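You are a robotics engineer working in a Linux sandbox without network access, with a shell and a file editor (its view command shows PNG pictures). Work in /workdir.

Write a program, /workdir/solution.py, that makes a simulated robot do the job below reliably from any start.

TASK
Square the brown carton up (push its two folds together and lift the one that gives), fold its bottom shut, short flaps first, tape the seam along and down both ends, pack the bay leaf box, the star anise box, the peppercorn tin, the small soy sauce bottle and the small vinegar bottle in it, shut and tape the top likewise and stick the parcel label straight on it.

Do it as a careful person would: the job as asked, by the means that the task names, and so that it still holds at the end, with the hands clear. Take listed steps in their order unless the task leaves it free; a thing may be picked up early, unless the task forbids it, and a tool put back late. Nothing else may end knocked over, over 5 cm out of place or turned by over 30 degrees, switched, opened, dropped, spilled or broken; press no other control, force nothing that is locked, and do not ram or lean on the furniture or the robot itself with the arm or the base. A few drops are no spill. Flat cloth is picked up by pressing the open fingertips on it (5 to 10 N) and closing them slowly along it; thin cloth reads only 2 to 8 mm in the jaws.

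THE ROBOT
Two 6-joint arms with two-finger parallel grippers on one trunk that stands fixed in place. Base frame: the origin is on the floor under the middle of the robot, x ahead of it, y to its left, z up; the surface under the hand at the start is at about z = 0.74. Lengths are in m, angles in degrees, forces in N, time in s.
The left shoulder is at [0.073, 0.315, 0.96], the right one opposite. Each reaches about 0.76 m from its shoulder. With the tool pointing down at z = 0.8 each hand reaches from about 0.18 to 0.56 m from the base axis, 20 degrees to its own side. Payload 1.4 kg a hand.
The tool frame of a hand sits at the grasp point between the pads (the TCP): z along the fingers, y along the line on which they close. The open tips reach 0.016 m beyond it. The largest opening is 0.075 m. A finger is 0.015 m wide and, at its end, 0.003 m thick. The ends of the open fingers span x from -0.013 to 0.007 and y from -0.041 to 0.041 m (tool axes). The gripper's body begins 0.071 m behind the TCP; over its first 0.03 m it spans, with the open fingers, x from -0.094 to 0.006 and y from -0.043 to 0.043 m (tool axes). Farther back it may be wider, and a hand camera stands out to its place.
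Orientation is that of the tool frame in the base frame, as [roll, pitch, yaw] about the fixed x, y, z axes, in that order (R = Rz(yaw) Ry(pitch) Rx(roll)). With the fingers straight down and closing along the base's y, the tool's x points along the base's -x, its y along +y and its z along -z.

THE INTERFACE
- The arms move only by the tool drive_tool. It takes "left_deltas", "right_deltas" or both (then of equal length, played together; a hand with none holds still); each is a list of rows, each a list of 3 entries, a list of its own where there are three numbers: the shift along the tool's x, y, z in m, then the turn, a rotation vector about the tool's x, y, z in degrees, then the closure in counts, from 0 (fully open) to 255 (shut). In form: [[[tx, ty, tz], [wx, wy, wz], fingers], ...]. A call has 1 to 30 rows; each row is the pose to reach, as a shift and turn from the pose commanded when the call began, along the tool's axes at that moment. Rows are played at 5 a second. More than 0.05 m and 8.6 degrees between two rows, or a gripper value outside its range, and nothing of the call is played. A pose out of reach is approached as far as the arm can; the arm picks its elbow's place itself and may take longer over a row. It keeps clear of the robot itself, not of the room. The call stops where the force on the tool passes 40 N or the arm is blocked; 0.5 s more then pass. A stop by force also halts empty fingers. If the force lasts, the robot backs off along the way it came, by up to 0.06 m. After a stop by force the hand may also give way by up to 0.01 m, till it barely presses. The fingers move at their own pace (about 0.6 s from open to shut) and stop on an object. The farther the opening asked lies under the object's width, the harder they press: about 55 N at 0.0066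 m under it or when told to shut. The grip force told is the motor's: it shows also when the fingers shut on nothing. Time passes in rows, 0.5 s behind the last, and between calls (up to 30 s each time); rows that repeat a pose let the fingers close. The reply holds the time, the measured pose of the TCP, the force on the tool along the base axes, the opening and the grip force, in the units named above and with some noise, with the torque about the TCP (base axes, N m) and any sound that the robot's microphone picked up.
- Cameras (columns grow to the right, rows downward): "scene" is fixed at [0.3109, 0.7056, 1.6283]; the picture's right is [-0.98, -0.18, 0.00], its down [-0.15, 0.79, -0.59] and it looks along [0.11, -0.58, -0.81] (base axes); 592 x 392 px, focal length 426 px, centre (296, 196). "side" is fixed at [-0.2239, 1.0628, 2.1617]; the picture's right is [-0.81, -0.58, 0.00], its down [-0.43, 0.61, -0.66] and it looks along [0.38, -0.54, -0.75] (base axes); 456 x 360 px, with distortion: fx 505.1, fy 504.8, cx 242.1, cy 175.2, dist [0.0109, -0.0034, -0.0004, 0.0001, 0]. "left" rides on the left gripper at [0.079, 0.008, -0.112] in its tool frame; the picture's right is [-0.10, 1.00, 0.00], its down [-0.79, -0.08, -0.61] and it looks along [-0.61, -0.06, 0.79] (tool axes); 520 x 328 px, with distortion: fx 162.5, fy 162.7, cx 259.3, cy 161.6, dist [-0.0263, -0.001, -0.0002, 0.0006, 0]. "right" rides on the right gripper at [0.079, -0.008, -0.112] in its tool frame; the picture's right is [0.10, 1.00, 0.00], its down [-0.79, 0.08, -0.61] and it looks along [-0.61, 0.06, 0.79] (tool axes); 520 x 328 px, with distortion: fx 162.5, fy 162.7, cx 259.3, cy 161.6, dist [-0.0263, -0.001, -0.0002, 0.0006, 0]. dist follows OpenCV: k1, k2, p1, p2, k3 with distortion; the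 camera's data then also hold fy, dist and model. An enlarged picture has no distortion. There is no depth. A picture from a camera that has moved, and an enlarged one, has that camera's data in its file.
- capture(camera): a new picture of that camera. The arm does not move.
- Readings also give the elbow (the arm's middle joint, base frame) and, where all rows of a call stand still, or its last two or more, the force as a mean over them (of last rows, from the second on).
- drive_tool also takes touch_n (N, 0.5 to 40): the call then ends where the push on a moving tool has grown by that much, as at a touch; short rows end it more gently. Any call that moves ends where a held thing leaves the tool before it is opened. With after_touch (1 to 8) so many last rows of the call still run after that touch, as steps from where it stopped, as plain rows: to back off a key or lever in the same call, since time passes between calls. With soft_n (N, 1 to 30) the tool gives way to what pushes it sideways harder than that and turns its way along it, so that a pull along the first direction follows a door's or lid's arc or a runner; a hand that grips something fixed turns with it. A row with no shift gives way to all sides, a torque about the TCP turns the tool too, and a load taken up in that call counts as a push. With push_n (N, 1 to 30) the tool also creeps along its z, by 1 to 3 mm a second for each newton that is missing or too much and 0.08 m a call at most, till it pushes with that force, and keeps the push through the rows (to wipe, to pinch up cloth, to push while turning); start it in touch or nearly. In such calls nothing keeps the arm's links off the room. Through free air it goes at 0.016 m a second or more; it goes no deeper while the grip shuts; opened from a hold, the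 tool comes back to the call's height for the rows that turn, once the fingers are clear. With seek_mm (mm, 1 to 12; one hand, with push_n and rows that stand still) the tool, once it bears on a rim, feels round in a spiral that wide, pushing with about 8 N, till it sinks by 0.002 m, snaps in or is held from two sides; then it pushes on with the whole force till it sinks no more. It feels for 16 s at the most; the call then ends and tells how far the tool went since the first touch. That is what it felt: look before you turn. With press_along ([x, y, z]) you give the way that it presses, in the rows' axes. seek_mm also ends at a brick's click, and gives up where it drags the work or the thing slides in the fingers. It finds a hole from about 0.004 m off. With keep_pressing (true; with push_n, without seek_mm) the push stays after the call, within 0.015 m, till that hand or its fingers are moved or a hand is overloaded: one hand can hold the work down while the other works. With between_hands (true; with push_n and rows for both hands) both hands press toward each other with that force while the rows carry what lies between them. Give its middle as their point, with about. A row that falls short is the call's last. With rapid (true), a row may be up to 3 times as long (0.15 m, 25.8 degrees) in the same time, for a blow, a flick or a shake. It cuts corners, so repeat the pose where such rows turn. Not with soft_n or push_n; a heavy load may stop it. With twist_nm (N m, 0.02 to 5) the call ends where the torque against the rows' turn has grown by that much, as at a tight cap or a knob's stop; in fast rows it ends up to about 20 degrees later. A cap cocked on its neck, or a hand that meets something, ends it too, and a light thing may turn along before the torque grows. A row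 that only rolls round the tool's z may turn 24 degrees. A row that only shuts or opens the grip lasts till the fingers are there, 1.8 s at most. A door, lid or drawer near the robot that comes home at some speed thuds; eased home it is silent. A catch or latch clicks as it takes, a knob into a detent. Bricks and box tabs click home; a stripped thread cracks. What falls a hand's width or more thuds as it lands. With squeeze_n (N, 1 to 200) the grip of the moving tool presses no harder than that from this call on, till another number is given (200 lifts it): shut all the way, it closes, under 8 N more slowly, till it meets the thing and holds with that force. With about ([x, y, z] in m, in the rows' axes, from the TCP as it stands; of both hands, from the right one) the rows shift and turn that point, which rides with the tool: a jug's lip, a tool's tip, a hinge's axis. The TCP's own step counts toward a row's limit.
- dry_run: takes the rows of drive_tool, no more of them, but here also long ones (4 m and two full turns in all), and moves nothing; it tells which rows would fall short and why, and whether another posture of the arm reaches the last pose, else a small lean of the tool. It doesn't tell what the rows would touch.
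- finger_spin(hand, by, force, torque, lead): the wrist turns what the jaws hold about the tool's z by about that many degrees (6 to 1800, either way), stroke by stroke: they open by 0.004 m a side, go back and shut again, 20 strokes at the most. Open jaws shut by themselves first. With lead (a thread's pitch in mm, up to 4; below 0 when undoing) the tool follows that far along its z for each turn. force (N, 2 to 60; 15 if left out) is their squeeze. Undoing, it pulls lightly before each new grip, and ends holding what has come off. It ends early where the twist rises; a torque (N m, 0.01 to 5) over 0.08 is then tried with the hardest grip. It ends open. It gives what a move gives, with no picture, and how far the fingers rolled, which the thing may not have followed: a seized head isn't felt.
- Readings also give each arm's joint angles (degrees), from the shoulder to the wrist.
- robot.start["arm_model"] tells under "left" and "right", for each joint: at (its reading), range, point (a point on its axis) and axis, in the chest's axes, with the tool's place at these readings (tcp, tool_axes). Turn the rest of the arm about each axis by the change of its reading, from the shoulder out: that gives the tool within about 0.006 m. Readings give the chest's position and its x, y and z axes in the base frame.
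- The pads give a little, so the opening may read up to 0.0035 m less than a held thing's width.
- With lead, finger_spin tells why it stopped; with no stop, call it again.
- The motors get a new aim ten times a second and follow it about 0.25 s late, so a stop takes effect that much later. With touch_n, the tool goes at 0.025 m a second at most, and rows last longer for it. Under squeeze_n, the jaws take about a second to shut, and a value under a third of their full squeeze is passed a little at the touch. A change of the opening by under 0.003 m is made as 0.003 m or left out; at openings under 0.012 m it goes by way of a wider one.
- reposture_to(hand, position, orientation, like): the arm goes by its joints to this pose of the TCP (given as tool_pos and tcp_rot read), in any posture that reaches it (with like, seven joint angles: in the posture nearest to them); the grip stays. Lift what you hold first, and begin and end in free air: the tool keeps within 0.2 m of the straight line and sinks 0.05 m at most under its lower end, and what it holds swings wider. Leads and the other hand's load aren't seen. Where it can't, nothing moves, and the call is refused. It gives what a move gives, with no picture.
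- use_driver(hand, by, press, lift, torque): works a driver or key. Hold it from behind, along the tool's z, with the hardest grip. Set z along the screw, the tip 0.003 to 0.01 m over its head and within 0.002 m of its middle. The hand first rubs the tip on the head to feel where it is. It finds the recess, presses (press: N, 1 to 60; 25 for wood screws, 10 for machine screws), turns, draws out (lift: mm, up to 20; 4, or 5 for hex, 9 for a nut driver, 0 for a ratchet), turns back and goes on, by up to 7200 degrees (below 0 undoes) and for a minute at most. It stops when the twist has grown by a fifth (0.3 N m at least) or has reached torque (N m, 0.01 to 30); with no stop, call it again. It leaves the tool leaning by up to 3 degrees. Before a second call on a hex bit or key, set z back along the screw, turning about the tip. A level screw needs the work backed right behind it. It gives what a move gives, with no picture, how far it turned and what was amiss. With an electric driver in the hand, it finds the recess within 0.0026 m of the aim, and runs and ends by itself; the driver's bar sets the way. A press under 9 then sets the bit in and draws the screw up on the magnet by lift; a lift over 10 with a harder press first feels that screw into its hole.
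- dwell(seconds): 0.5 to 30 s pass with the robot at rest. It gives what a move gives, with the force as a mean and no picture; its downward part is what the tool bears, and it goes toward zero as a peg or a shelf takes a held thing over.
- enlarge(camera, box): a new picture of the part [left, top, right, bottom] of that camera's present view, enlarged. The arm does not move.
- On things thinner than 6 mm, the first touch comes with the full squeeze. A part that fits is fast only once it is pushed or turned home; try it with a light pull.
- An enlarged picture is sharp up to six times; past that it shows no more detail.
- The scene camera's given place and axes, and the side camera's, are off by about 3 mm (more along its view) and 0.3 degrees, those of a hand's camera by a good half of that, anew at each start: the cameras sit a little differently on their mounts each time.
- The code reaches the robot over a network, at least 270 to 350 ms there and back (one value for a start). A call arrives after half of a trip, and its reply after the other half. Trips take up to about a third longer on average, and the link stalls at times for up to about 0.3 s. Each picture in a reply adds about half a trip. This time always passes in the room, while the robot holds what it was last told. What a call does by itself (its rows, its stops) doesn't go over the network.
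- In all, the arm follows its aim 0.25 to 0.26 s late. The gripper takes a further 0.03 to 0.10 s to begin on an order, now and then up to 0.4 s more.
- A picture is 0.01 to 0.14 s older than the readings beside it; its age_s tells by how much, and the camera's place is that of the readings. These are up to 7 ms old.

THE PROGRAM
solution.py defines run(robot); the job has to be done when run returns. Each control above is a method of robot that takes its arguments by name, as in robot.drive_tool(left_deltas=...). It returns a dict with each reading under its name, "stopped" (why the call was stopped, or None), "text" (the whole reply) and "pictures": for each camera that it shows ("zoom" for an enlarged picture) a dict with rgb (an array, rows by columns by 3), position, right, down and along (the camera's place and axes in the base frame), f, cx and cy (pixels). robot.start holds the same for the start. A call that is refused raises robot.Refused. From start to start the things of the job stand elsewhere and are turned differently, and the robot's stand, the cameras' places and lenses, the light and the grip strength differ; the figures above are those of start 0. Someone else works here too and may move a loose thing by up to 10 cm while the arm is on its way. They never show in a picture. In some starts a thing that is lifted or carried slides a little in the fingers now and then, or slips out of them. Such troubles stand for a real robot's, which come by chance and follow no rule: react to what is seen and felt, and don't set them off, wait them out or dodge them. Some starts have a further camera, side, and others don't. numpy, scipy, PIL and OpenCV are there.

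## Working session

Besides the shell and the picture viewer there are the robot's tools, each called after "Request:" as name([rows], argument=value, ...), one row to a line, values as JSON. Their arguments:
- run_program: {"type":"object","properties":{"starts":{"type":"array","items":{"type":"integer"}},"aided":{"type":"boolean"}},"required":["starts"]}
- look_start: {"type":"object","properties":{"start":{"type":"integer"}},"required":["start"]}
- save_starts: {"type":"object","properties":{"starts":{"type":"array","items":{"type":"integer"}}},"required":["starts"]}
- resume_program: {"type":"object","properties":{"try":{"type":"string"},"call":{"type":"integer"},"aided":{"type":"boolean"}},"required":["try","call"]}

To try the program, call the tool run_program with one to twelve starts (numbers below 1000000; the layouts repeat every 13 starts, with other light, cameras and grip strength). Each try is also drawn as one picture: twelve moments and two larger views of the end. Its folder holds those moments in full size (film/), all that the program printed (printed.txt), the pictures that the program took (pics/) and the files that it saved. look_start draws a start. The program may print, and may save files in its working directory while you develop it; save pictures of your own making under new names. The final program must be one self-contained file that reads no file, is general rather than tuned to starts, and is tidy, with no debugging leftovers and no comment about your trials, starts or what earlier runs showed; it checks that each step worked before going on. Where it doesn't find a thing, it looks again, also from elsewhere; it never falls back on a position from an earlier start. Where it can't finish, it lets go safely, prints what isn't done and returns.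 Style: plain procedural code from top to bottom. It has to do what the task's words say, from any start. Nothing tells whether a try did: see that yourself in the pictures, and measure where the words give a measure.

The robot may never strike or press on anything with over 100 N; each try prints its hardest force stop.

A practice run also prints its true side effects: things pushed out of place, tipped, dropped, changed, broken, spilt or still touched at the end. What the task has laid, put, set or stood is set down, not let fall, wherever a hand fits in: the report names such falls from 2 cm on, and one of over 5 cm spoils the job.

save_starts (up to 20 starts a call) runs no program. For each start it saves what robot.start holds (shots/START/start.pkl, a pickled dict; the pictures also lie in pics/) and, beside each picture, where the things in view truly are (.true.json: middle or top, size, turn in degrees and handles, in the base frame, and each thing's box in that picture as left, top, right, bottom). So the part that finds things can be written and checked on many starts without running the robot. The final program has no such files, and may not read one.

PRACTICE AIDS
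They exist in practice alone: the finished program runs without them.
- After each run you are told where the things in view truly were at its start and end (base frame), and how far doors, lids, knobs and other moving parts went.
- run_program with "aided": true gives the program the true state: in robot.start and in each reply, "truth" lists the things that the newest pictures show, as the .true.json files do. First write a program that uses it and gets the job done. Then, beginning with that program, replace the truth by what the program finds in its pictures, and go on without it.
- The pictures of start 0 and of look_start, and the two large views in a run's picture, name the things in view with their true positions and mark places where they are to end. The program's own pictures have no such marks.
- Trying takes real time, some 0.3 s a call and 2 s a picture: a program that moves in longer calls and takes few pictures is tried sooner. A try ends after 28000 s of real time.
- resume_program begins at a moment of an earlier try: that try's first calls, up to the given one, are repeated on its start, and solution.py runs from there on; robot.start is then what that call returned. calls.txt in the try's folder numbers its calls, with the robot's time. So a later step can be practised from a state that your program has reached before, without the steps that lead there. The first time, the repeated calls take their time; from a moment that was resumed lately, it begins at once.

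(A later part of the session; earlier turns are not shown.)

```bash
cd /workdir; cat new/d_see.py new/e_things.py
```

```text
# ---------------------------------------------------------------- pictures

LENS = np.array([0.079, 0.0, -0.112])


def about(point, six):
    return pose(point) @ nudge(six) @ pose(-point)


def camera_pose(picture):
    """Where the camera truly was: its given pose, put right by what is known of the arm or the stand."""
    camera, given = picture["camera"], picture["given"]
    if camera not in HANDS:
        return S["stands"][camera] @ given
    return truly(camera, picture["read"]) @ ARM[camera]["mount"] @ inv(picture["read"]) @ given


def robot_balls():
    balls = []
    for hand in HANDS:
        T = here(hand)
        q, _, links = postures(ARM[hand], T[None])
        points = forward(ARM[hand], q[0])[1]
        balls += [carried(T, hand_balls(width(hand))), np.column_stack([links[0], LINK_RADII]), beads(points[0], points[1], 0.06), beads(points[1], points[2], 0.045)]
    return np.vstack(balls)


def develop(camera, given, read, balls):
    """A picture without distortion, with its camera's true pose and, for each pixel, how far one sees before the robot is in the way."""
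    rgb, f, cx, cy = np.ascontiguousarray(given["rgb"]), given["f"], given["cx"], given["cy"]
    valid = np.ones(rgb.shape[:2], np.uint8)
    if given.get("dist") is not None:
        lens = np.array([[f, 0, cx], [0, given["fy"], cy], [0, 0, 1]])
        cx, cy, size = cx + 20, cy + 10, (rgb.shape[1] + 40, rgb.shape[0] + 20)
        maps = cv2.initUndistortRectifyMap(lens, np.array(given["dist"], float), None, np.array([[f, 0, cx], [0, f, cy], [0, 0, 1]]), size, cv2.CV_32FC1)
        rgb, valid = cv2.remap(rgb, *maps, cv2.INTER_CUBIC, borderMode=cv2.BORDER_REPLICATE), cv2.remap(valid, *maps, cv2.INTER_NEAREST)
    axes = Rot.from_matrix(np.column_stack([given["right"], given["down"], given["along"]])).as_matrix()
    picture = dict(camera=camera, rgb=rgb, f=f, centre=np.array([cx, cy]), given=pose(given["position"], axes), read=read)
    picture["T"] = camera_pose(picture)
    h, w = valid.shape
    ways = rays(picture, np.stack(np.meshgrid(np.arange(0, w, 3) + 1, np.arange(0, h, 3) + 1), -1)).astype(np.float32)
    sight = np.full(ways.shape[:2], 9.0, np.float32)
    for ball in balls:
        to = (ball[:3] - picture["T"][:3, 3]).astype(np.float32)
        if to @ to > (ball[3] + 0.03) ** 2:
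            along = ways @ to
            hit = (along > 0) & (to @ to - along ** 2 < (ball[3] + 0.004) ** 2)
            sight[hit] = np.minimum(sight[hit], along[hit])
    sight = cv2.erode(sight, np.ones((3, 3), np.uint8)).repeat(3, 0).repeat(3, 1)[:h, :w]
    picture["sight"] = sight * cv2.erode(valid, np.ones((5, 5), np.uint8), borderValue=0)
    return picture


def look(camera, middle=None, radius=0.2):
    """A new picture; a fixed camera is enlarged on a place if one is given."""
    if middle is None or camera in HANDS:
        reply = S["robot"].capture(camera=camera)
        given = reply["pictures"][camera]
    else:
        whole = S["whole"][camera]
        uv, distance = project(whole, middle)
        size = np.array(whole["size"], float)
        half = size / 2 * min(2 * whole["f"] * radius / distance / size[1], 0.99)
        uv = np.clip(uv - whole["shift"], half, size - half)
        reply = S["robot"].enlarge(camera=camera, box=[round(v) for v in np.r_[uv - half, uv + half]])
        given = reply["pictures"]["zoom"]
    picture = develop(camera, given, read_pose(camera) if camera in HANDS else None, robot_balls())
    after_look(reply, picture)  #dbg
    return picture


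def project(picture, points):
    """Pixels and distances of points."""
    d = (np.asarray(points) - picture["T"][:3, 3]) @ picture["T"][:3, :3]
    return picture["centre"] + picture["f"] * d[..., :2] / np.maximum(d[..., 2:], 1e-3), np.linalg.norm(d, axis=-1)


def rays(picture, uv):
    xy = (np.asarray(uv) - picture["centre"]) / picture["f"]
    return unit(np.concatenate([xy, np.ones_like(xy[..., :1])], -1)) @ picture["T"][:3, :3].T


def on_level(picture, uv, z):
    way, eye = rays(picture, uv), picture["T"][:3, 3]
    return eye + way * (z - eye[2]) / np.minimum(way[..., 2:], -1e-3)


def sample(image, uv, how=cv2.INTER_LINEAR):
    """An image's values at pixels; zero outside it."""
    flat = np.clip(uv.reshape(-1, 2), -9, 9999).astype(np.float32)
    padded = np.concatenate([flat, np.zeros((-len(flat) % 256 or 256, 2), np.float32)]).reshape(-1, 256, 2)
    return cv2.remap(image, padded, None, how).reshape((-1,) + image.shape[2:])[:len(flat)].reshape(uv.shape[:-1] + image.shape[2:])


def in_sight(picture, points):
    uv, distance = project(picture, points)
    return sample(picture["sight"], uv, cv2.INTER_NEAREST) > distance + 0.01


# ---------------------------------------------------------------- measuring the arms

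SURVEY = [(14, 20, 89, 62, 118, 101), (-23, 34, 94, 73, 54, 70), (-21, 22, 112, 14, 24, 41), (-23, 49, 73, 75, 22, 6),
          (42, -28, 91, 67, 107, -12), (33, 5, 131, 11, 145, -26), (38, 8, 135, 15, 153, -77), (28, 13, 101, 56, 86, -89)]
VIEWS = [aim([0, 0, -1], X)] + [aim([a, b, -0.3], -UP) for a, b in ((1, 0), (0, 1), (0, -1), (-1, 0))]
ARM_DOUBT = [0.008] * 3 + [0.05] * 3 + [0.005] * 3 + [0.007, 0.02, 0.007] + [0.0025] * 3 + [0.004] * 3
STAND_DOUBT = [0.0035] * 3 + [0.005] * 3


def landmarks(picture):
    """Directions (in the camera's axes) and descriptions of the marks in a picture, found in views that are square to the room."""
    sift = cv2.SIFT_create(contrastThreshold=0.012, edgeThreshold=12)
    grey, free = cv2.cvtColor(picture["rgb"], cv2.COLOR_RGB2GRAY), (picture["sight"] > 5).astype(np.uint8)
    f = 260 if picture["camera"] in HANDS else 330
    n = int(1.1 * f)
    grid = np.stack([*np.meshgrid(np.arange(-n, n) / f, np.arange(-n, n) / f), np.ones((2 * n, 2 * n))], -1)
    ways, looks = [], []
    for view in VIEWS:
        uv = project(picture, picture["T"][:3, 3] + grid @ view.T)[0]
        mask = cv2.erode(sample(free, uv, cv2.INTER_NEAREST), np.ones((9, 9), np.uint8))
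        if mask.mean() < 0.03:
            continue
        image = sample(grey, uv, cv2.INTER_CUBIC)
        found = sorted(sift.detect(image, mask), key=lambda mark: -mark.response)[:500]
        marks = [cv2.KeyPoint(*at, size, 0, 0, octave) for at, size, octave in {(m.pt, m.size, m.octave) for m in found if m.size > 2.2}]
        if marks:
            marks, described = sift.compute(image, marks)
            at = (np.array([mark.pt for mark in marks]) - n) / f
            ways.append(unit(np.column_stack([at, np.ones(len(at))])) @ view.T @ picture["T"][:3, :3])
            looks.append(np.sqrt(described / described.sum(1, keepdims=True)))
    return np.vstack(ways), np.vstack(looks)


def skew(a, b, base):
    """By what angle two lines of sight, from the two ends of a base, miss each other."""
    na, nb = np.cross(base, a), np.cross(base, b)
    return (na * b).sum(-1) / np.sqrt((na ** 2).sum(-1) + (nb ** 2).sum(-1) + 1e-12)


def same_marks(pictures):
    """Rows of (one picture, another, the direction of a mark in the one, its direction in the other)."""
    marks, rows = [landmarks(picture) for picture in pictures], []
    for i, j in itertools.combinations(range(len(pictures)), 2):
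        (a, looks_a), (b, looks_b), A, B = marks[i], marks[j], pictures[i]["T"], pictures[j]["T"]
        base = B[:3, 3] - A[:3, 3]
        if np.linalg.norm(base) > 0.04:
            alike = looks_a @ looks_b.T
            k = alike.argmax(1)
            second = np.where(b[k] @ b.T > 0.9997, 0, alike).max(1)
            good = (alike.argmax(0)[k] == np.arange(len(a))) & (1 - alike.max(1) < 0.56 * (1 - second))
            good &= np.abs(skew(a @ A[:3, :3].T, b[k] @ B[:3, :3].T, base)) < 0.11
            if good.sum() >= 5:
                rows += [(i, j, *a[n], *b[k[n]]) for n in np.flatnonzero(good)]
    return np.array(rows).reshape(-1, 8)


def set_flaws(flaws):
    for hand, own in zip(HANDS, flaws[:36].reshape(2, 3, 6)):
        ARM[hand].update(off=np.degrees(own[0]), seat=about(READ[hand]["point"][0], own[1]), mount=about(LENS, own[2]))
    for (camera, whole), own in zip(S["whole"].items(), flaws[36:].reshape(-1, 6)):
        S["stands"][camera] = about(whole["given"][:3, 3], own)


def tip_height(T):
    return apply(T, [[-0.013, 0, 0.016], [0.007, 0, 0.016]])[:, 2].min()


def solve_flaws(pictures, rows, touches=()):
    """Finds the joints' offsets and the seats of arms and cameras under which all the pictures agree; returns how many marks bear them out.

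    Touches are (hand, pose as read, height of what the fingertips rested on)."""
    first, second = rows[:, :2].astype(int).T
    doubt = np.array(ARM_DOUBT * 2 + STAND_DOUBT * len(S["whole"]))

    def misses(flaws):
        set_flaws(flaws)
        T = np.array([camera_pose(picture) for picture in pictures])
        A, B = T[first], T[second]
        return np.r_[skew(np.einsum("nij,nj->ni", A[:, :3, :3], rows[:, 2:5]), np.einsum("nij,nj->ni", B[:, :3, :3], rows[:, 5:]), B[:, :3, 3] - A[:, :3, 3]),
                     [tip_height(truly(hand, read)) - height for hand, read, height in touches]]

    flaws, pair = np.zeros(len(doubt)), first * len(pictures) + second
    for scale in (0.06, 0.04, 0.02, 0.012, 0.008, 0.005, 0.004, 0.004, 0.004):
        miss = misses(flaws)
        slopes = np.column_stack([(misses(flaws + step) - miss) / 1e-5 for step in 1e-5 * np.eye(len(flaws))])
        weight = 1 / (1 + (miss[:len(rows)] / scale) ** 2) ** 2
        weight = np.r_[weight / scale ** 2 / (1 + np.bincount(pair, weight)[pair] / 15), [0.001 ** -2] * len(touches)]
        flaws = flaws - np.linalg.solve(slopes.T @ (slopes * weight[:, None]) + np.diag(doubt ** -2), slopes.T @ (weight * miss) + flaws / doubt ** 2)
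    good = np.abs(misses(flaws)) < 0.006
    for picture in pictures:
        picture["T"] = camera_pose(picture)
    log("flaws", len(rows), good.sum(), np.degrees(flaws[:6]).round(1), np.degrees(flaws[18:24]).round(1), (misses(flaws)[len(rows):] * 1000).round(1))  #dbg
    return good.sum()


def open_cameras():
    S.update(stands={}, whole={})
    for camera, given in S["robot"].start["pictures"].items():
        if camera not in HANDS:
            S["stands"][camera] = pose()
            whole = develop(camera, given, None, robot_balls())
            S["whole"][camera] = dict(whole, size=given["rgb"].shape[1::-1], shift=whole["centre"] - [given["cx"], given["cy"]])


def measure_arms():
    """Looks round with both hands, high over the table, and learns where the arms truly are; returns the pictures and their marks."""
    high = [block(pose(), [0.2, -1, 0.6], [1.2, 1, 0.85]), block(pose(), [0.58, -0.35, 0.6], [1.2, 0.45, 1.06])]
    for hand in ("right", "left"):
        travel(hand, rest_pose(hand), high)
    pictures = list(S["whole"].values())
    for shift in (0, 7):
        for q in SURVEY:
            ends = {hand: forward(ARM[hand], np.add(q, [shift, -shift, 0, 0, 0, shift]))[0] for hand in HANDS}
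            play({hand: way_to(hand, ends[hand], high + [block(pose(), [-0.3, 0, 0.6], [1, -SIDE[hand], 1.6])]) for hand in HANDS})
            pictures += [look(hand) for hand in HANDS]
        rows = same_marks(pictures)
        if solve_flaws(pictures, rows) > 500:
            return pictures, rows
    raise Trouble("the pictures do not show where the arms are")


# ---------------------------------------------------------------- finding the coloured things

def patch(colour, middle, u, v, step=0.005):
    """Probes (place, normal, area, colour) on a rectangle with half sides u and v; it faces along u x v."""
    a, b = (np.linspace(-1, 1, 2 * max(2, round(2 * np.linalg.norm(w) / step)) + 1)[1::2] for w in (u, v))
    places = (middle + a[:, None, None] * u + b[:, None] * v).reshape(-1, 3)
    normal = np.cross(u, v)
    return np.column_stack([places, np.tile([*unit(normal), 4 * np.linalg.norm(normal) / len(places), COLOURS.index(colour)], (len(places), 1))])


def brick(colour, low, high, faces="xXyYZ", step=0.005):
    middle, half = (np.array(high) + low) / 2, np.diag(np.subtract(high, low)) / 2
    parts = []
    for face in faces:
        k, sign = "xyz".index(face.lower()), 1 if face.isupper() else -1
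        parts.append(patch(colour, middle + sign * half[k], sign * half[(k + 1) % 3], half[(k + 2) % 3], step))
    return np.vstack(parts)


def frame_of(colour, low, high, wide, z=0.0):
    """Probes on a flat band round a rectangle."""
    (x0, y0), (x1, y1) = low, high
    sides = [(x0 - wide, y0, x0, y1), (x1, y0, x1 + wide, y1), (x0, y0 - wide, x1, y0), (x0, y1, x1, y1 + wide)]
    return np.vstack([brick(colour, [a, b, z - 0.001], [c, d, z], "Z", 0.008) for a, b, c, d in sides])


def turned(profile, middle=NONE, step=0.004):
    """Probes on a turned shape; its profile is a list of (colour, radius, height, next radius, next height), going up and in."""
    rows = []
    for colour, r0, z0, r1, z1 in profile:
        length = math.hypot(r1 - r0, z1 - z0)
        rings = max(1, round(length / step))
        for s in (np.arange(rings) + 0.5) / rings:
            r, z = r0 + s * (r1 - r0), z0 + s * (z1 - z0)
            n = max(5, round(2 * math.pi * r / step))
            for a in (np.arange(n) + s * rings) * 360 / n:
                out = np.array([cos(a), sin(a), 0])
                rows.append([*(middle + r * out + z * UP), *((out * (z1 - z0) + UP * (r0 - r1)) / length), 2 * math.pi * r / n * length / rings, COLOURS.index(colour)])
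    return np.array(rows)


def spice_box(colour, size):
    x, y, z = np.array(size) / 2
    return np.vstack([brick(colour, [-x, -y, -z], [x, y, z], "xXyYz"), brick(colour, [-x, y / 2, 0], [x, y, z], "Z"), brick("bright", [-x, -y, 0], [x, y / 2, z], "Z")])


def weighed(probes, factor):
    return probes * [1, 1, 1, 1, 1, 1, factor, 1]


def bottle(cap, contents):
    body = [("white", 0.022, 0.005, 0.022, 0.039), (cap, 0.022, 0.039, 0.022, 0.046), (contents, 0.022, 0.047, 0.02, 0.058), (contents, 0.02, 0.058, 0.0135, 0.066)]
    return np.vstack([turned(body, -0.0405 * UP), weighed(turned([(cap, 0.0125, 0.067, 0.0125, 0.081), (cap, 0.0125, 0.081, 0, 0.081)], -0.0405 * UP, 0.003), 4)])


COLOURS = ["bright", "white", "green", "blue", "red", "orange", "roll", "purple", "dark", "wood", "table", "other", "dull"]
GOODS = {
    "bay leaf box": dict(size=np.array([0.048, 0.085, 0.032]), round=False, probes=spice_box("green", [0.048, 0.085, 0.032])),
    "star anise box": dict(size=np.array([0.045, 0.065, 0.04]), round=False, probes=spice_box("orange", [0.045, 0.065, 0.04])),
    "peppercorn tin": dict(size=np.array([0.05, 0.05, 0.056]), round=True, probes=turned(
        [("white", 0.024, 0.004, 0.024, 0.036), ("dark", 0.024, 0.038, 0.024, 0.043), ("white", 0.025, 0.045, 0.025, 0.056), ("white", 0.025, 0.056, 0, 0.056),
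         ("other", 0.035, 0.064, 0.029, 0.056)], -0.028 * UP)),
    "small soy sauce bottle": dict(size=np.array([0.044, 0.044, 0.081]), round=True, probes=bottle("green", "dark")),
    "small vinegar bottle": dict(size=np.array([0.044, 0.044, 0.081]), round=True, probes=bottle("blue", "wood"))}
HUB = np.array([0.039, 0.01, 0.0])
GUN_PROBES = np.vstack([brick("red", [-0.1535, -0.028, -0.018], [-0.03, -0.006, 0.018], "xyYZ", 0.006),
                        turned([("red", 0.037, 0.028, 0, 0.028), ("roll", 0.053, -0.022, 0.053, 0.025), ("roll", 0.053, 0.025, 0.04, 0.025)], HUB, 0.006)])
LABEL_PROBES = brick("bright", [-0.038, -0.057, -0.001], [0.038, 0.057, 0], "Z")
HALF_LABEL_PROBES = np.vstack([LABEL_PROBES, weighed(frame_of("dull", [-0.038, -0.057], [0.038, 0.057], 0.012), 2)])
HALF_LABEL_PROBES = HALF_LABEL_PROBES[HALF_LABEL_PROBES[:, 1] > 0]
FEEDER_PROBES = np.vstack([brick("dark", [-0.058, -0.026, -0.075], [0.058, 0.082, 0], "xXY", 0.012), brick("dark", [-0.058, 0.059, -0.01], [0.058, 0.082, 0], "Z"),
                           brick("dark", [-0.058, -0.026, -0.01], [-0.04, 0.059, 0], "Z"), brick("dark", [0.04, -0.026, -0.01], [0.058, 0.059, 0], "Z")])
TRAY_PROBES = np.vstack([frame_of("purple", [-0.08, -0.14], [0.08, 0.14], 0.013), frame_of("wood", [-0.1, -0.16], [0.1, 0.16], 0.008)])
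BOARD = pose(NONE, aim([-sin(60), 0, cos(60)], UP))
BOARD_PROBES = np.vstack([frame_of("white", [-0.2, 0.012], [0.2, 0.293], 0.012), frame_of("other", [-0.212, 0], [0.212, 0.305], 0.02),
                          weighed(brick("white", [-0.2, 0, -0.001], [0.2, 0.3, 0], "Z", 0.02), 0.3)])
TABLE_GRID = np.stack([*np.meshgrid(np.arange(0.3, 0.75, 0.01), np.arange(-0.6, 0.65, 0.01))], -1).reshape(-1, 2)


def ramp(value, none, full):
    return np.clip((value - none) / (full - none), 0, 1)


def colours(picture):
    """For each of the colours a map of how much of it there is; the table's wood is the standard for hue and brightness."""
    if "colours" not in picture:
        logs = np.log(cv2.GaussianBlur(picture["rgb"].astype(np.float32), (0, 0), 0.7) + 8)
        hues = np.dstack([logs[..., 0] - logs[..., 1], logs[..., 2] - logs[..., 1], logs.mean(2)])
        spots = np.column_stack([TABLE_GRID, np.full(len(TABLE_GRID), TABLE)])
        wood = sample(hues, project(picture, spots[in_sight(picture, spots)])[0])
        wood = wood[(np.abs(wood[:, 0] - 0.28) < 0.17) & (np.abs(wood[:, 1] + 0.39) < 0.17)]
        known = S.setdefault("wood", {})
        if len(wood) > 150:
            known[picture["camera"]] = np.r_[np.median(wood[:, :2], 0), np.percentile(wood[:, 2], 60)]
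        a, b, light = (hues - known.get(picture["camera"], [0.27, -0.39, 4.8])).astype(np.float32).transpose(2, 0, 1)
        grey = ramp(np.hypot(a + 0.18, b - 0.29), 0.25, 0.14)
        maps = dict(
            bright=ramp(light, -0.1, 0.2) * ramp(b - a, 0.12, 0.25), white=grey * ramp(light, -0.85, -0.5),
            green=ramp(a, -0.25, -0.38) * ramp(b + a, 0.05, -0.1), blue=ramp(b, 0.42, 0.55) * ramp(a, -0.15, -0.28),
            red=ramp(a, 0.15, 0.3) * ramp(a + b, 0.25, 0.45) * ramp(b - a, 0.15, 0), orange=ramp(a, 0.08, 0.2) * ramp(b, 0.25, 0.1),
            roll=ramp(a - b, 0.2, 0.45), purple=ramp(b, 0.38, 0.52) * ramp(a, -0.2, -0.08),
            dark=ramp(light, -0.1, -0.35) * ramp(b, 0, 0.12) * ramp(b, 0.58, 0.45), wood=ramp(np.hypot(a, b), 0.26, 0.14))
        maps["table"] = maps["wood"] * ramp(light, -0.65, -0.4)
        maps["other"] = 1 - maps["white"] * ramp(light, -0.3, 0)
        maps["dull"] = 1 - maps["bright"]
        picture["colours"] = np.vstack([(255 * maps[name]).astype(np.uint8) for name in COLOURS])
    return picture["colours"]


def hue_at(picture, uv, colour):
    """From -1 (not this colour) to 1, at some pixels."""
    return sample(colours(picture), uv + np.multiply.outer(colour, [0, len(picture["rgb"])])) / np.float32(127.5) - 1


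def fineness(picture, place):
    """How much a picture counts for something at this place, by its pixels to the millimetre."""
    return min(picture["f"] / project(picture, place)[1] / 1000, 1.2) ** 2


def colour_match(picture, probes, T):
    """How well a picture agrees with a thing's probes at each of many poses, from -1 to 1; what is hidden counts as 0."""
    turn = T[:, :3, :3].transpose(0, 2, 1)
    places = T[:, None, :3, 3] + probes[:, :3] @ turn
    uv, distance = project(picture, places)
    facing = ((probes[:, 3:6] @ turn) * (picture["T"][:3, 3] - places)).sum(-1) / distance
    weight = probes[:, 6] * np.maximum(facing - 0.1, 0)
    seen = sample(picture["sight"], uv, cv2.INTER_NEAREST) > distance + 0.01
    return (weight * seen * hue_at(picture, uv, probes[:, 7])).sum(1) / (weight.sum(1) + 0.03 * probes[:, 6].sum())


def best_of(score, guess, spread, rounds=7, n=150):
    """Improves a guess of some numbers by trying many near it; returns them with their score."""
    dice, guess, cover = np.random.default_rng(0), np.array(guess, float), np.diag(np.square(spread))
    for _ in range(rounds):
        tries = dice.multivariate_normal(guess, cover, n)
        tries[0] = guess
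        good = tries[np.argsort(-score(tries))[:n // 8]]
        guess, cover = good.mean(0), 0.25 * cover + np.cov(good.T)
    return guess, score(guess[None])[0]


def flat_poses(numbers, z):
    return pose(np.column_stack([numbers[:, :2], np.full(len(numbers), z)]), rot(UP, numbers[:, 2]))


def lattice(low, high, step, yaws):
    return np.stack(np.meshgrid(np.arange(low[0], high[0], step), np.arange(low[1], high[1], step), yaws), -1).reshape(-1, 3)


def peaks(numbers, scores, count, gap):
    """The best few of many poses that are not beside one another."""
    picks, scores = [], scores.copy()
    for _ in range(count):
        picks.append(numbers[scores.argmax()])
        scores[np.linalg.norm((numbers - picks[-1])[:, :3] * [1, 1, 0.0008], axis=1) < gap] = -9
    return picks


def find(pictures, probes, z, low, high, yaws, step=0.012, rest=np.eye(4)):
    """The pose (x, y and yaw within bounds) at which a thing best fits the pictures, and how well it fits the best of them."""
    few, numbers = probes[np.random.default_rng(0).choice(len(probes), 100, p=probes[:, 6] / probes[:, 6].sum())], lattice(low, high, step, yaws)
    few[:, 6] = 1
    places = np.column_stack([numbers[::37, :2], np.full(len(numbers[::37]), z)])
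    pictures = sorted(pictures, key=lambda picture: -in_sight(picture, places).mean() * fineness(picture, places.mean(0)) ** 0.5)[:8]
    rough = sum(np.concatenate([colour_match(picture, few, T @ rest) for T in np.array_split(flat_poses(numbers, z), 1 + len(numbers) // 4000)]) for picture in pictures)
    results = []
    for start in peaks(numbers, rough, 3, 2 * step):
        weights = np.array([fineness(picture, [*start[:2], z]) for picture in pictures])
        used = np.argsort(-weights * [max(colour_match(picture, probes, flat_poses(start[None], z) @ rest)[0] + 0.3, 0.01) for picture in pictures])[:4]

        def score(tries):
            return sum(weights[k] * colour_match(pictures[k], probes[::1 + len(probes) // 500], flat_poses(tries, z) @ rest) for k in used) / weights[used].sum()

        results.append(best_of(score, start, [0.6 * step, 0.6 * step, 8 if len(yaws) > 1 else 0.01]))
    numbers = max(results, key=lambda result: result[1])[0]
    T = flat_poses(numbers[None], z) @ rest
    return T[0], max(colour_match(picture, probes, T)[0] for picture in pictures)


# ---------------------------------------------------------------- the table and the flat carton, seen from above

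CELL, CORNER = 0.002, np.array([0.1, -0.9])
CELLS = CORNER + CELL * np.stack(np.meshgrid(np.arange(340), np.arange(720), indexing="ij"), -1)


def from_above(pictures, z, values):
    """The mean, over the pictures that see each cell of a level, of values(picture, the cells' pixels, which of them are seen); and its weight."""
    places, total, weights = np.dstack([CELLS, np.full(CELLS.shape[:2], z)]), 0, 0
    for picture in pictures:
        uv, distance = project(picture, places)
        seen = (sample(picture["sight"], uv, cv2.INTER_NEAREST) > distance + 0.01).astype(np.float32)
        weight = seen * np.minimum(picture["f"] * (picture["T"][2, 3] - z) / distance ** 2 / 600, 1) ** 2
        total, weights = total + weight * values(picture, uv, seen), weights + weight
    return (total / (weights + 0.01)).astype(np.float32), weights


def table_edges(pictures):
    """The x of the table's near edge and the y of its right edge."""
    bare = from_above(pictures, TABLE, lambda picture, uv, seen: hue_at(picture, uv, COLOURS.index("table")))[0]
    x, y = CELLS[:, 0, 0], CELLS[0, :, 1]
    near = x[np.cumsum(np.percentile(bare[:, np.abs(y) < 0.45], 60, axis=1) - 0.3).argmin()]
    return near, y[np.cumsum(np.percentile(bare[(x > near + 0.02) & (x < near + 0.45)], 85, axis=0) - 0.3).argmin()]


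def dark_lines(picture, uv, seen):
    light = seen * np.log(sample(picture["rgb"][..., 0].astype(np.float32), uv) + 8)
    wide, narrow = (cv2.GaussianBlur(light, (0, 0), size) / (cv2.GaussianBlur(seen, (0, 0), size) + 1e-4) for size in (4, 0.8))
    return np.clip(wide - narrow, -0.15, 0.15)


def find_flat(pictures, low, high):
    """The flat carton by its outline, creases and slots: a frame under the middle of its lower long wall, and how clearly it shows."""
    lines = from_above(pictures, TABLE + 0.008, dark_lines)[0]
    dark, busy = np.clip(lines / 0.03, -1, 1), np.minimum(cv2.blur(np.abs(lines), (5, 5)) / 0.02, 1)
    lengthwise = np.vstack([np.linspace([x, 0.1, 0], [x, -0.25, 0], 14) for x in (-0.126, -0.0505, 0.0505, 0.126)])
    crosswise = np.vstack([np.linspace([-0.12, y, 0], [0.12, y, 0], 12) for y in (0.11, -0.038, -0.042, -0.26)])
    plain = np.array([[x, y, 0] for x in (-0.09, -0.02, 0.02, 0.09) for y in (0.08, 0.035, -0.01, -0.07, -0.12, -0.17, -0.22)])

    def score(tries):
        T = flat_poses(tries, 0)
        return sum(weight * sample(image, ((T[:, None, :2, 3] + P @ T[:, :2, :3].transpose(0, 2, 1) - CORNER) / CELL)[..., ::-1]).mean(1)
                   for weight, image, P in ((0.55, dark, lengthwise), (0.55, dark, crosswise), (-0.4, busy, plain)))

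    tries = lattice(low, high, 0.004, np.arange(-24, 25, 2))
    starts = peaks(tries, np.concatenate([score(part) for part in np.array_split(tries, 30)]), 3, 0.03)
    _, (_, second), (numbers, best) = sorted((best_of(score, start, [0.003, 0.003, 1.5]) for start in starts), key=lambda result: result[1])
    return flat_poses(numbers[None], TABLE)[0], best + 2 * (best - second)
```

```bash
cd /workdir; cat new/f_shapes.py new/g_room.py
```

```text
# ---------------------------------------------------------------- the shapes of carton and tape gun

HALF = np.array([0.075, 0.11, 0.049])
CARD, FLAP, SHORT_FLAP = 0.0035, 0.0775, 0.0765
FLAPS = {"left": Y, "right": -Y, "far": X, "near": -X}
OPEN = dict.fromkeys(FLAPS, 0.0)
SHUT = dict.fromkeys(FLAPS, 90.0)
ON_FLAPS, ON_SIDE, ON_BOTTOM = HALF[2] + FLAP, HALF[0] + CARD, HALF[2] + CARD
TOP, END, TAPE = HALF[2] + CARD, HALF[1] + CARD, 0.048


def flap_frame(name, angle, end=1):
    """A frame on a flap's hinge, in the carton's frame: x along the hinge, y out of the flap's outer face, z toward its free edge."""
    out, up = FLAPS[name], end * UP
    z, y = cos(angle) * up - sin(angle) * out, cos(angle) * out + sin(angle) * up
    return pose(out * HALF + up * (HALF[2] - CARD * (name in HANDS)), np.column_stack([np.cross(y, z), y, z]))


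def panels(upper, lower):
    """The walls and flaps of the squared carton, by name, each as a frame and two corners."""
    parts = {}
    for name in FLAPS:
        wide, long, inset = (HALF[0], SHORT_FLAP, CARD) if name in HANDS else (HALF[1], FLAP, 0)
        parts[name + " wall"] = flap_frame(name, 0), [-wide, 0, 2 * (inset - HALF[2])], [wide, CARD, 0]
        parts[name] = flap_frame(name, upper[name]), [0.003 - wide, 0, 0], [wide - 0.003, CARD, long]
        parts[name + " below"] = flap_frame(name, lower[name], -1), [0.003 - wide, 0, 0], [wide - 0.003, CARD, long]
    return parts


def carton_blocks(B, upper, lower, but=()):
    return [block(B @ F, low, high) for name, (F, low, high) in panels(upper, lower).items() if name not in but]


def flap_grip(name, angle, along, slant, flip, deep, tilt=0.0):
    """The tool's pose, in the carton's frame, for pinching a flap with fingers that slant along its free edge."""
    R = rot(X, -tilt) @ aim([-sin(slant), 0, -cos(slant)], flip * Y)
    return flap_frame(name, angle) @ pose([along, CARD / 2, FLAP - deep], R)


def tipped(xy, yaw, tip, lift=0.0):
    """The carton resting on the table, from lying with its upper flaps toward the robot (tip 0) to standing (tip 90)."""
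    return pose([*xy, TABLE + ON_FLAPS * sin(tip) + ON_SIDE * cos(tip) + lift], rot(UP, yaw) @ rot(Y, tip - 90))


ROLLER, ROLLER_RADIUS = np.array([0.1415, -0.0505, 0.0]), 0.012
GUN_WEIGHT, GUN_MIDDLE, GUN_LYING = 4.0, np.array([0.02, 0.0, 0.0]), TABLE + 0.029
GUN_BALLS = np.vstack([beads([-0.14, -0.017, 0], [-0.04, -0.017, 0], 0.017), [[*(HUB + 0.027 * rot(UP, a)[0]), 0.029] for a in range(0, 360, 60)],
                       beads(ROLLER - 0.017 * UP, ROLLER + 0.017 * UP, ROLLER_RADIUS, n=3), beads([0.105, -0.025, -0.011], [0.105, -0.025, 0.011], 0.018, n=2)])
HANDLE = np.array([-0.066, -0.017, -0.003])
CARRYING = np.array([pose(HANDLE, leaning(0, lean, roll)) for roll, leans in ((0, (30, 20, 10, 40, 0, -10)), (180, (10, 0, 20, -10, -20))) for lean in leans])
WORKING = pose(HANDLE, leaning(0, 10, 180))


def gun_blocks(G):
    return [block(G, [-0.1535, -0.028, -0.018], [-0.026, -0.006, 0.018]), block(G, [-0.03, -0.045, -0.029], [0.092, 0.063, 0.029]),
            block(G, [0.09, -0.063, -0.029], [0.154, -0.01, 0.029])]


def rolling(y, z, slope):
    """The gun, in the carton's frame, with its roller over the seam at y and z and its handle rising at a slope toward +y."""
    R = rot(UP, -90) @ rot(Y, slope) @ rot(X, 90)
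    return pose([0, y, z] - R @ ROLLER, R)


# ---------------------------------------------------------------- the room

def room(*but):
    """Blocks that fill what stands in the room, except for the things named; a flap's name leaves out that flap."""
    things, (near, right) = S["things"], S["edges"]
    blocks = [block(pose(), [near, -1.2, 0.6], [1.2, 1.2, TABLE]), block(things["board"], [-0.212, 0, -0.1], [0.212, 0.305, 0.003]),
              block(pose(), [near + 0.1, right - 0.06, 0], [1.2, -2, 2]), block(pose(), [near + 0.1, right + 1.33, 0], [1.2, 2, 2]),
              block(things["feeder"], [-0.06, -0.028, -0.075], [0.06, 0.085, -0.001])]
    if "label" not in but and "label" in things:
        blocks.append(block(things["label"], [-0.038, -0.057, -0.002], [0.038, 0, 0]))
    if "gun" not in but and "gun" in things:
        blocks += gun_blocks(things["gun"])
    if "carton" not in but and S["upper"]:
        blocks += carton_blocks(things["carton"], S["upper"], S["lower"], but)
    elif "carton" not in but:
        blocks.append(block(things["carton"], [-0.127, -0.26, 0], [0.127, 0.11, 0.008]))
    return blocks + [block(things[name], -good["size"] / 2, good["size"] / 2) for name, good in GOODS.items() if name in things and name not in but]


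def glance(place, radius=0.2, hands=HANDS):
    """Pictures of a place from the fixed cameras and from those hands that see it."""
    pictures = [look(camera, place, radius) for camera in S["whole"]]
    for hand in hands:
        lens = here(hand) @ pose(LENS)
        if unit(place - lens[:3, 3]) @ lens[:3, :3] @ [-0.61, 0, 0.79] > 0.55:
            pictures.append(look(hand))
    return pictures


def without_board(picture):
    """A picture in which the white board counts as hidden."""
    x, y = np.meshgrid(np.linspace(-0.22, 0.22, 9), np.linspace(-0.008, 0.315, 7))
    places = apply(S["things"]["board"], np.column_stack([x.ravel(), y.ravel(), 0 * x.ravel()]))
    places = places[(places - picture["T"][:3, 3]) @ picture["T"][:3, 2] > 0.02]
    sight = picture["sight"].copy()
    if len(places):
        cv2.fillConvexPoly(sight, cv2.convexHull(project(picture, places)[0].astype(np.int32)), 0)
    return dict(picture, sight=sight, colours=colours(picture))


def search(name, pictures, near=None, within=0.13):
    """A thing's pose and whether it shows clearly; it is sought near a place if one is given."""
    low, high = ((0.25, -0.7), (0.8, 0.75)) if near is None else (near[:2] - within, near[:2] + within)
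    if name == "carton":
        T, score = find_flat(pictures, np.maximum(low, (0.3, -0.15)), np.minimum(high, (0.66, 0.4)))
    elif name == "board":
        T, score = find(pictures, BOARD_PROBES, TABLE + 0.005, (0.52, -0.3), (0.85, 0.25), np.arange(-18, 19, 6), 0.02, BOARD)
    elif name == "gun":
        T, score = find(pictures, GUN_PROBES, GUN_LYING, low, high, np.arange(-180, 180, 15), 0.02)
    elif name == "label":
        T, score = find([without_board(picture) for picture in pictures], np.vstack([LABEL_PROBES, weighed(FEEDER_PROBES, 0.5)]), TABLE + 0.075, low, high, np.arange(-140, -39, 10), 0.016)
    elif name == "tray":
        T, score = find(pictures, TRAY_PROBES, TABLE + 0.012, low, high, np.arange(0, 180, 10), 0.02)
    else:
        good, turns = GOODS[name], np.arange(-180, 180, 15)
        floor = TABLE + 0.004 * (np.abs(apply(inv(S["things"]["tray"]), near)[:2]) < (0.085, 0.145)).all()
        T, score = find(pictures, good["probes"], floor + good["size"][2] / 2, low, high, [0] if good["round"] else turns, 0.008 if good["round"] else 0.012)
        if good["round"] and name in S["dropped"]:
            toppled = find(pictures, good["probes"], floor + good["size"][0] / 2, low, high, turns, 0.012, pose(NONE, rot(X, 90)))
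            T, score = max((T, score), toppled, key=lambda found: found[1])
    log("  seen", name, T[:3, 3], round(yaw_of(T)), round(score, 2), true_miss(name, T))  #dbg
    return T, score > 0.4


def find_all(pictures):
    things = S["things"]
    for name in ["carton", "board", "gun", "label", "tray", *GOODS]:
        near = things["tray"][:3, 3] if name in GOODS else None
        things[name], clear = search(name, pictures, near, 0.15)
        if not clear:
            things[name], clear = search(name, glance(things[name][:3, 3], 0.3) + pictures, near, 0.2)
        if not clear:
            raise Trouble(f"the {name} is not to be seen")
    things["feeder"] = things["label"]
    S["edges"] = table_edges(pictures)


def survey():
    open_cameras()
    pictures, rows = measure_arms()
    S.update(survey=([{key: picture[key] for key in ("camera", "given", "read")} for picture in pictures], rows), upper=None, lower=None)
    for hand in HANDS:
        travel(hand, rest_pose(hand), [block(pose(), [0.2, -1, 0.6], [1.2, 1, 0.85])])
    pictures += [look(camera, np.array([0.48, y, TABLE]), 0.22) for camera in S["whole"] for y in (-0.35, 0.0, 0.4)] + [look(hand) for hand in HANDS]
    find_all(pictures)
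    record("survey", pictures)  #dbg


def lookout(hand, place, facing=UP):
    """A free pose from which a hand's camera sees a place well, from the side that the place faces."""
    T = forward(ARM[hand], np.random.default_rng(0).uniform([-55, -25, 50, -10, 30, -100], [55, 60, 140, 75, 150, 100], (6000, 6)))[0]
    to = place - T[:, :3, 3] - T[:, :3, :3] @ LENS
    view = np.minimum((unit(to) * (T[:, :3, :3] @ [-0.2, 0, 0.98])).sum(1), 0.85) + np.minimum(-unit(to) @ facing, 0.65) - 2 * np.abs(np.linalg.norm(to, axis=1) - 0.27)
    few = np.argsort(-view)[:600]
    score = ease(hand, T[few], room(), other_arm(hand), width(hand), S["load"][hand], 0.06, 0.0)
    return T[few][(2 * np.minimum(score, 0.7) + view[few]).argmax()]


def look_again(name, hands=HANDS):
    """Finds a thing anew near where it was last seen, at need from elsewhere; tells whether it and the hands have stayed where they were."""
    before, pictures = S["things"][name], []
    for k, radius in enumerate((0.25 if name == "carton" else 0.2, 0.33, 0.25)):
        for hand in hands if k == 2 else ():
            travel(hand, lookout(hand, before[:3, 3]), room())
        pictures = pictures * (k < 2) + glance(before[:3, 3], radius, hands)
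        T, clear = search(name, pictures, before[:3, 3], 0.13 if k < 2 else 0.2)
        if clear:
            S["things"][name], S["last seen in"] = T, pictures
            distance, angle = apart(before, T)
            return k < 2 and distance < 0.02 and angle < 12
    raise Trouble(f"the {name} is not to be seen")
```

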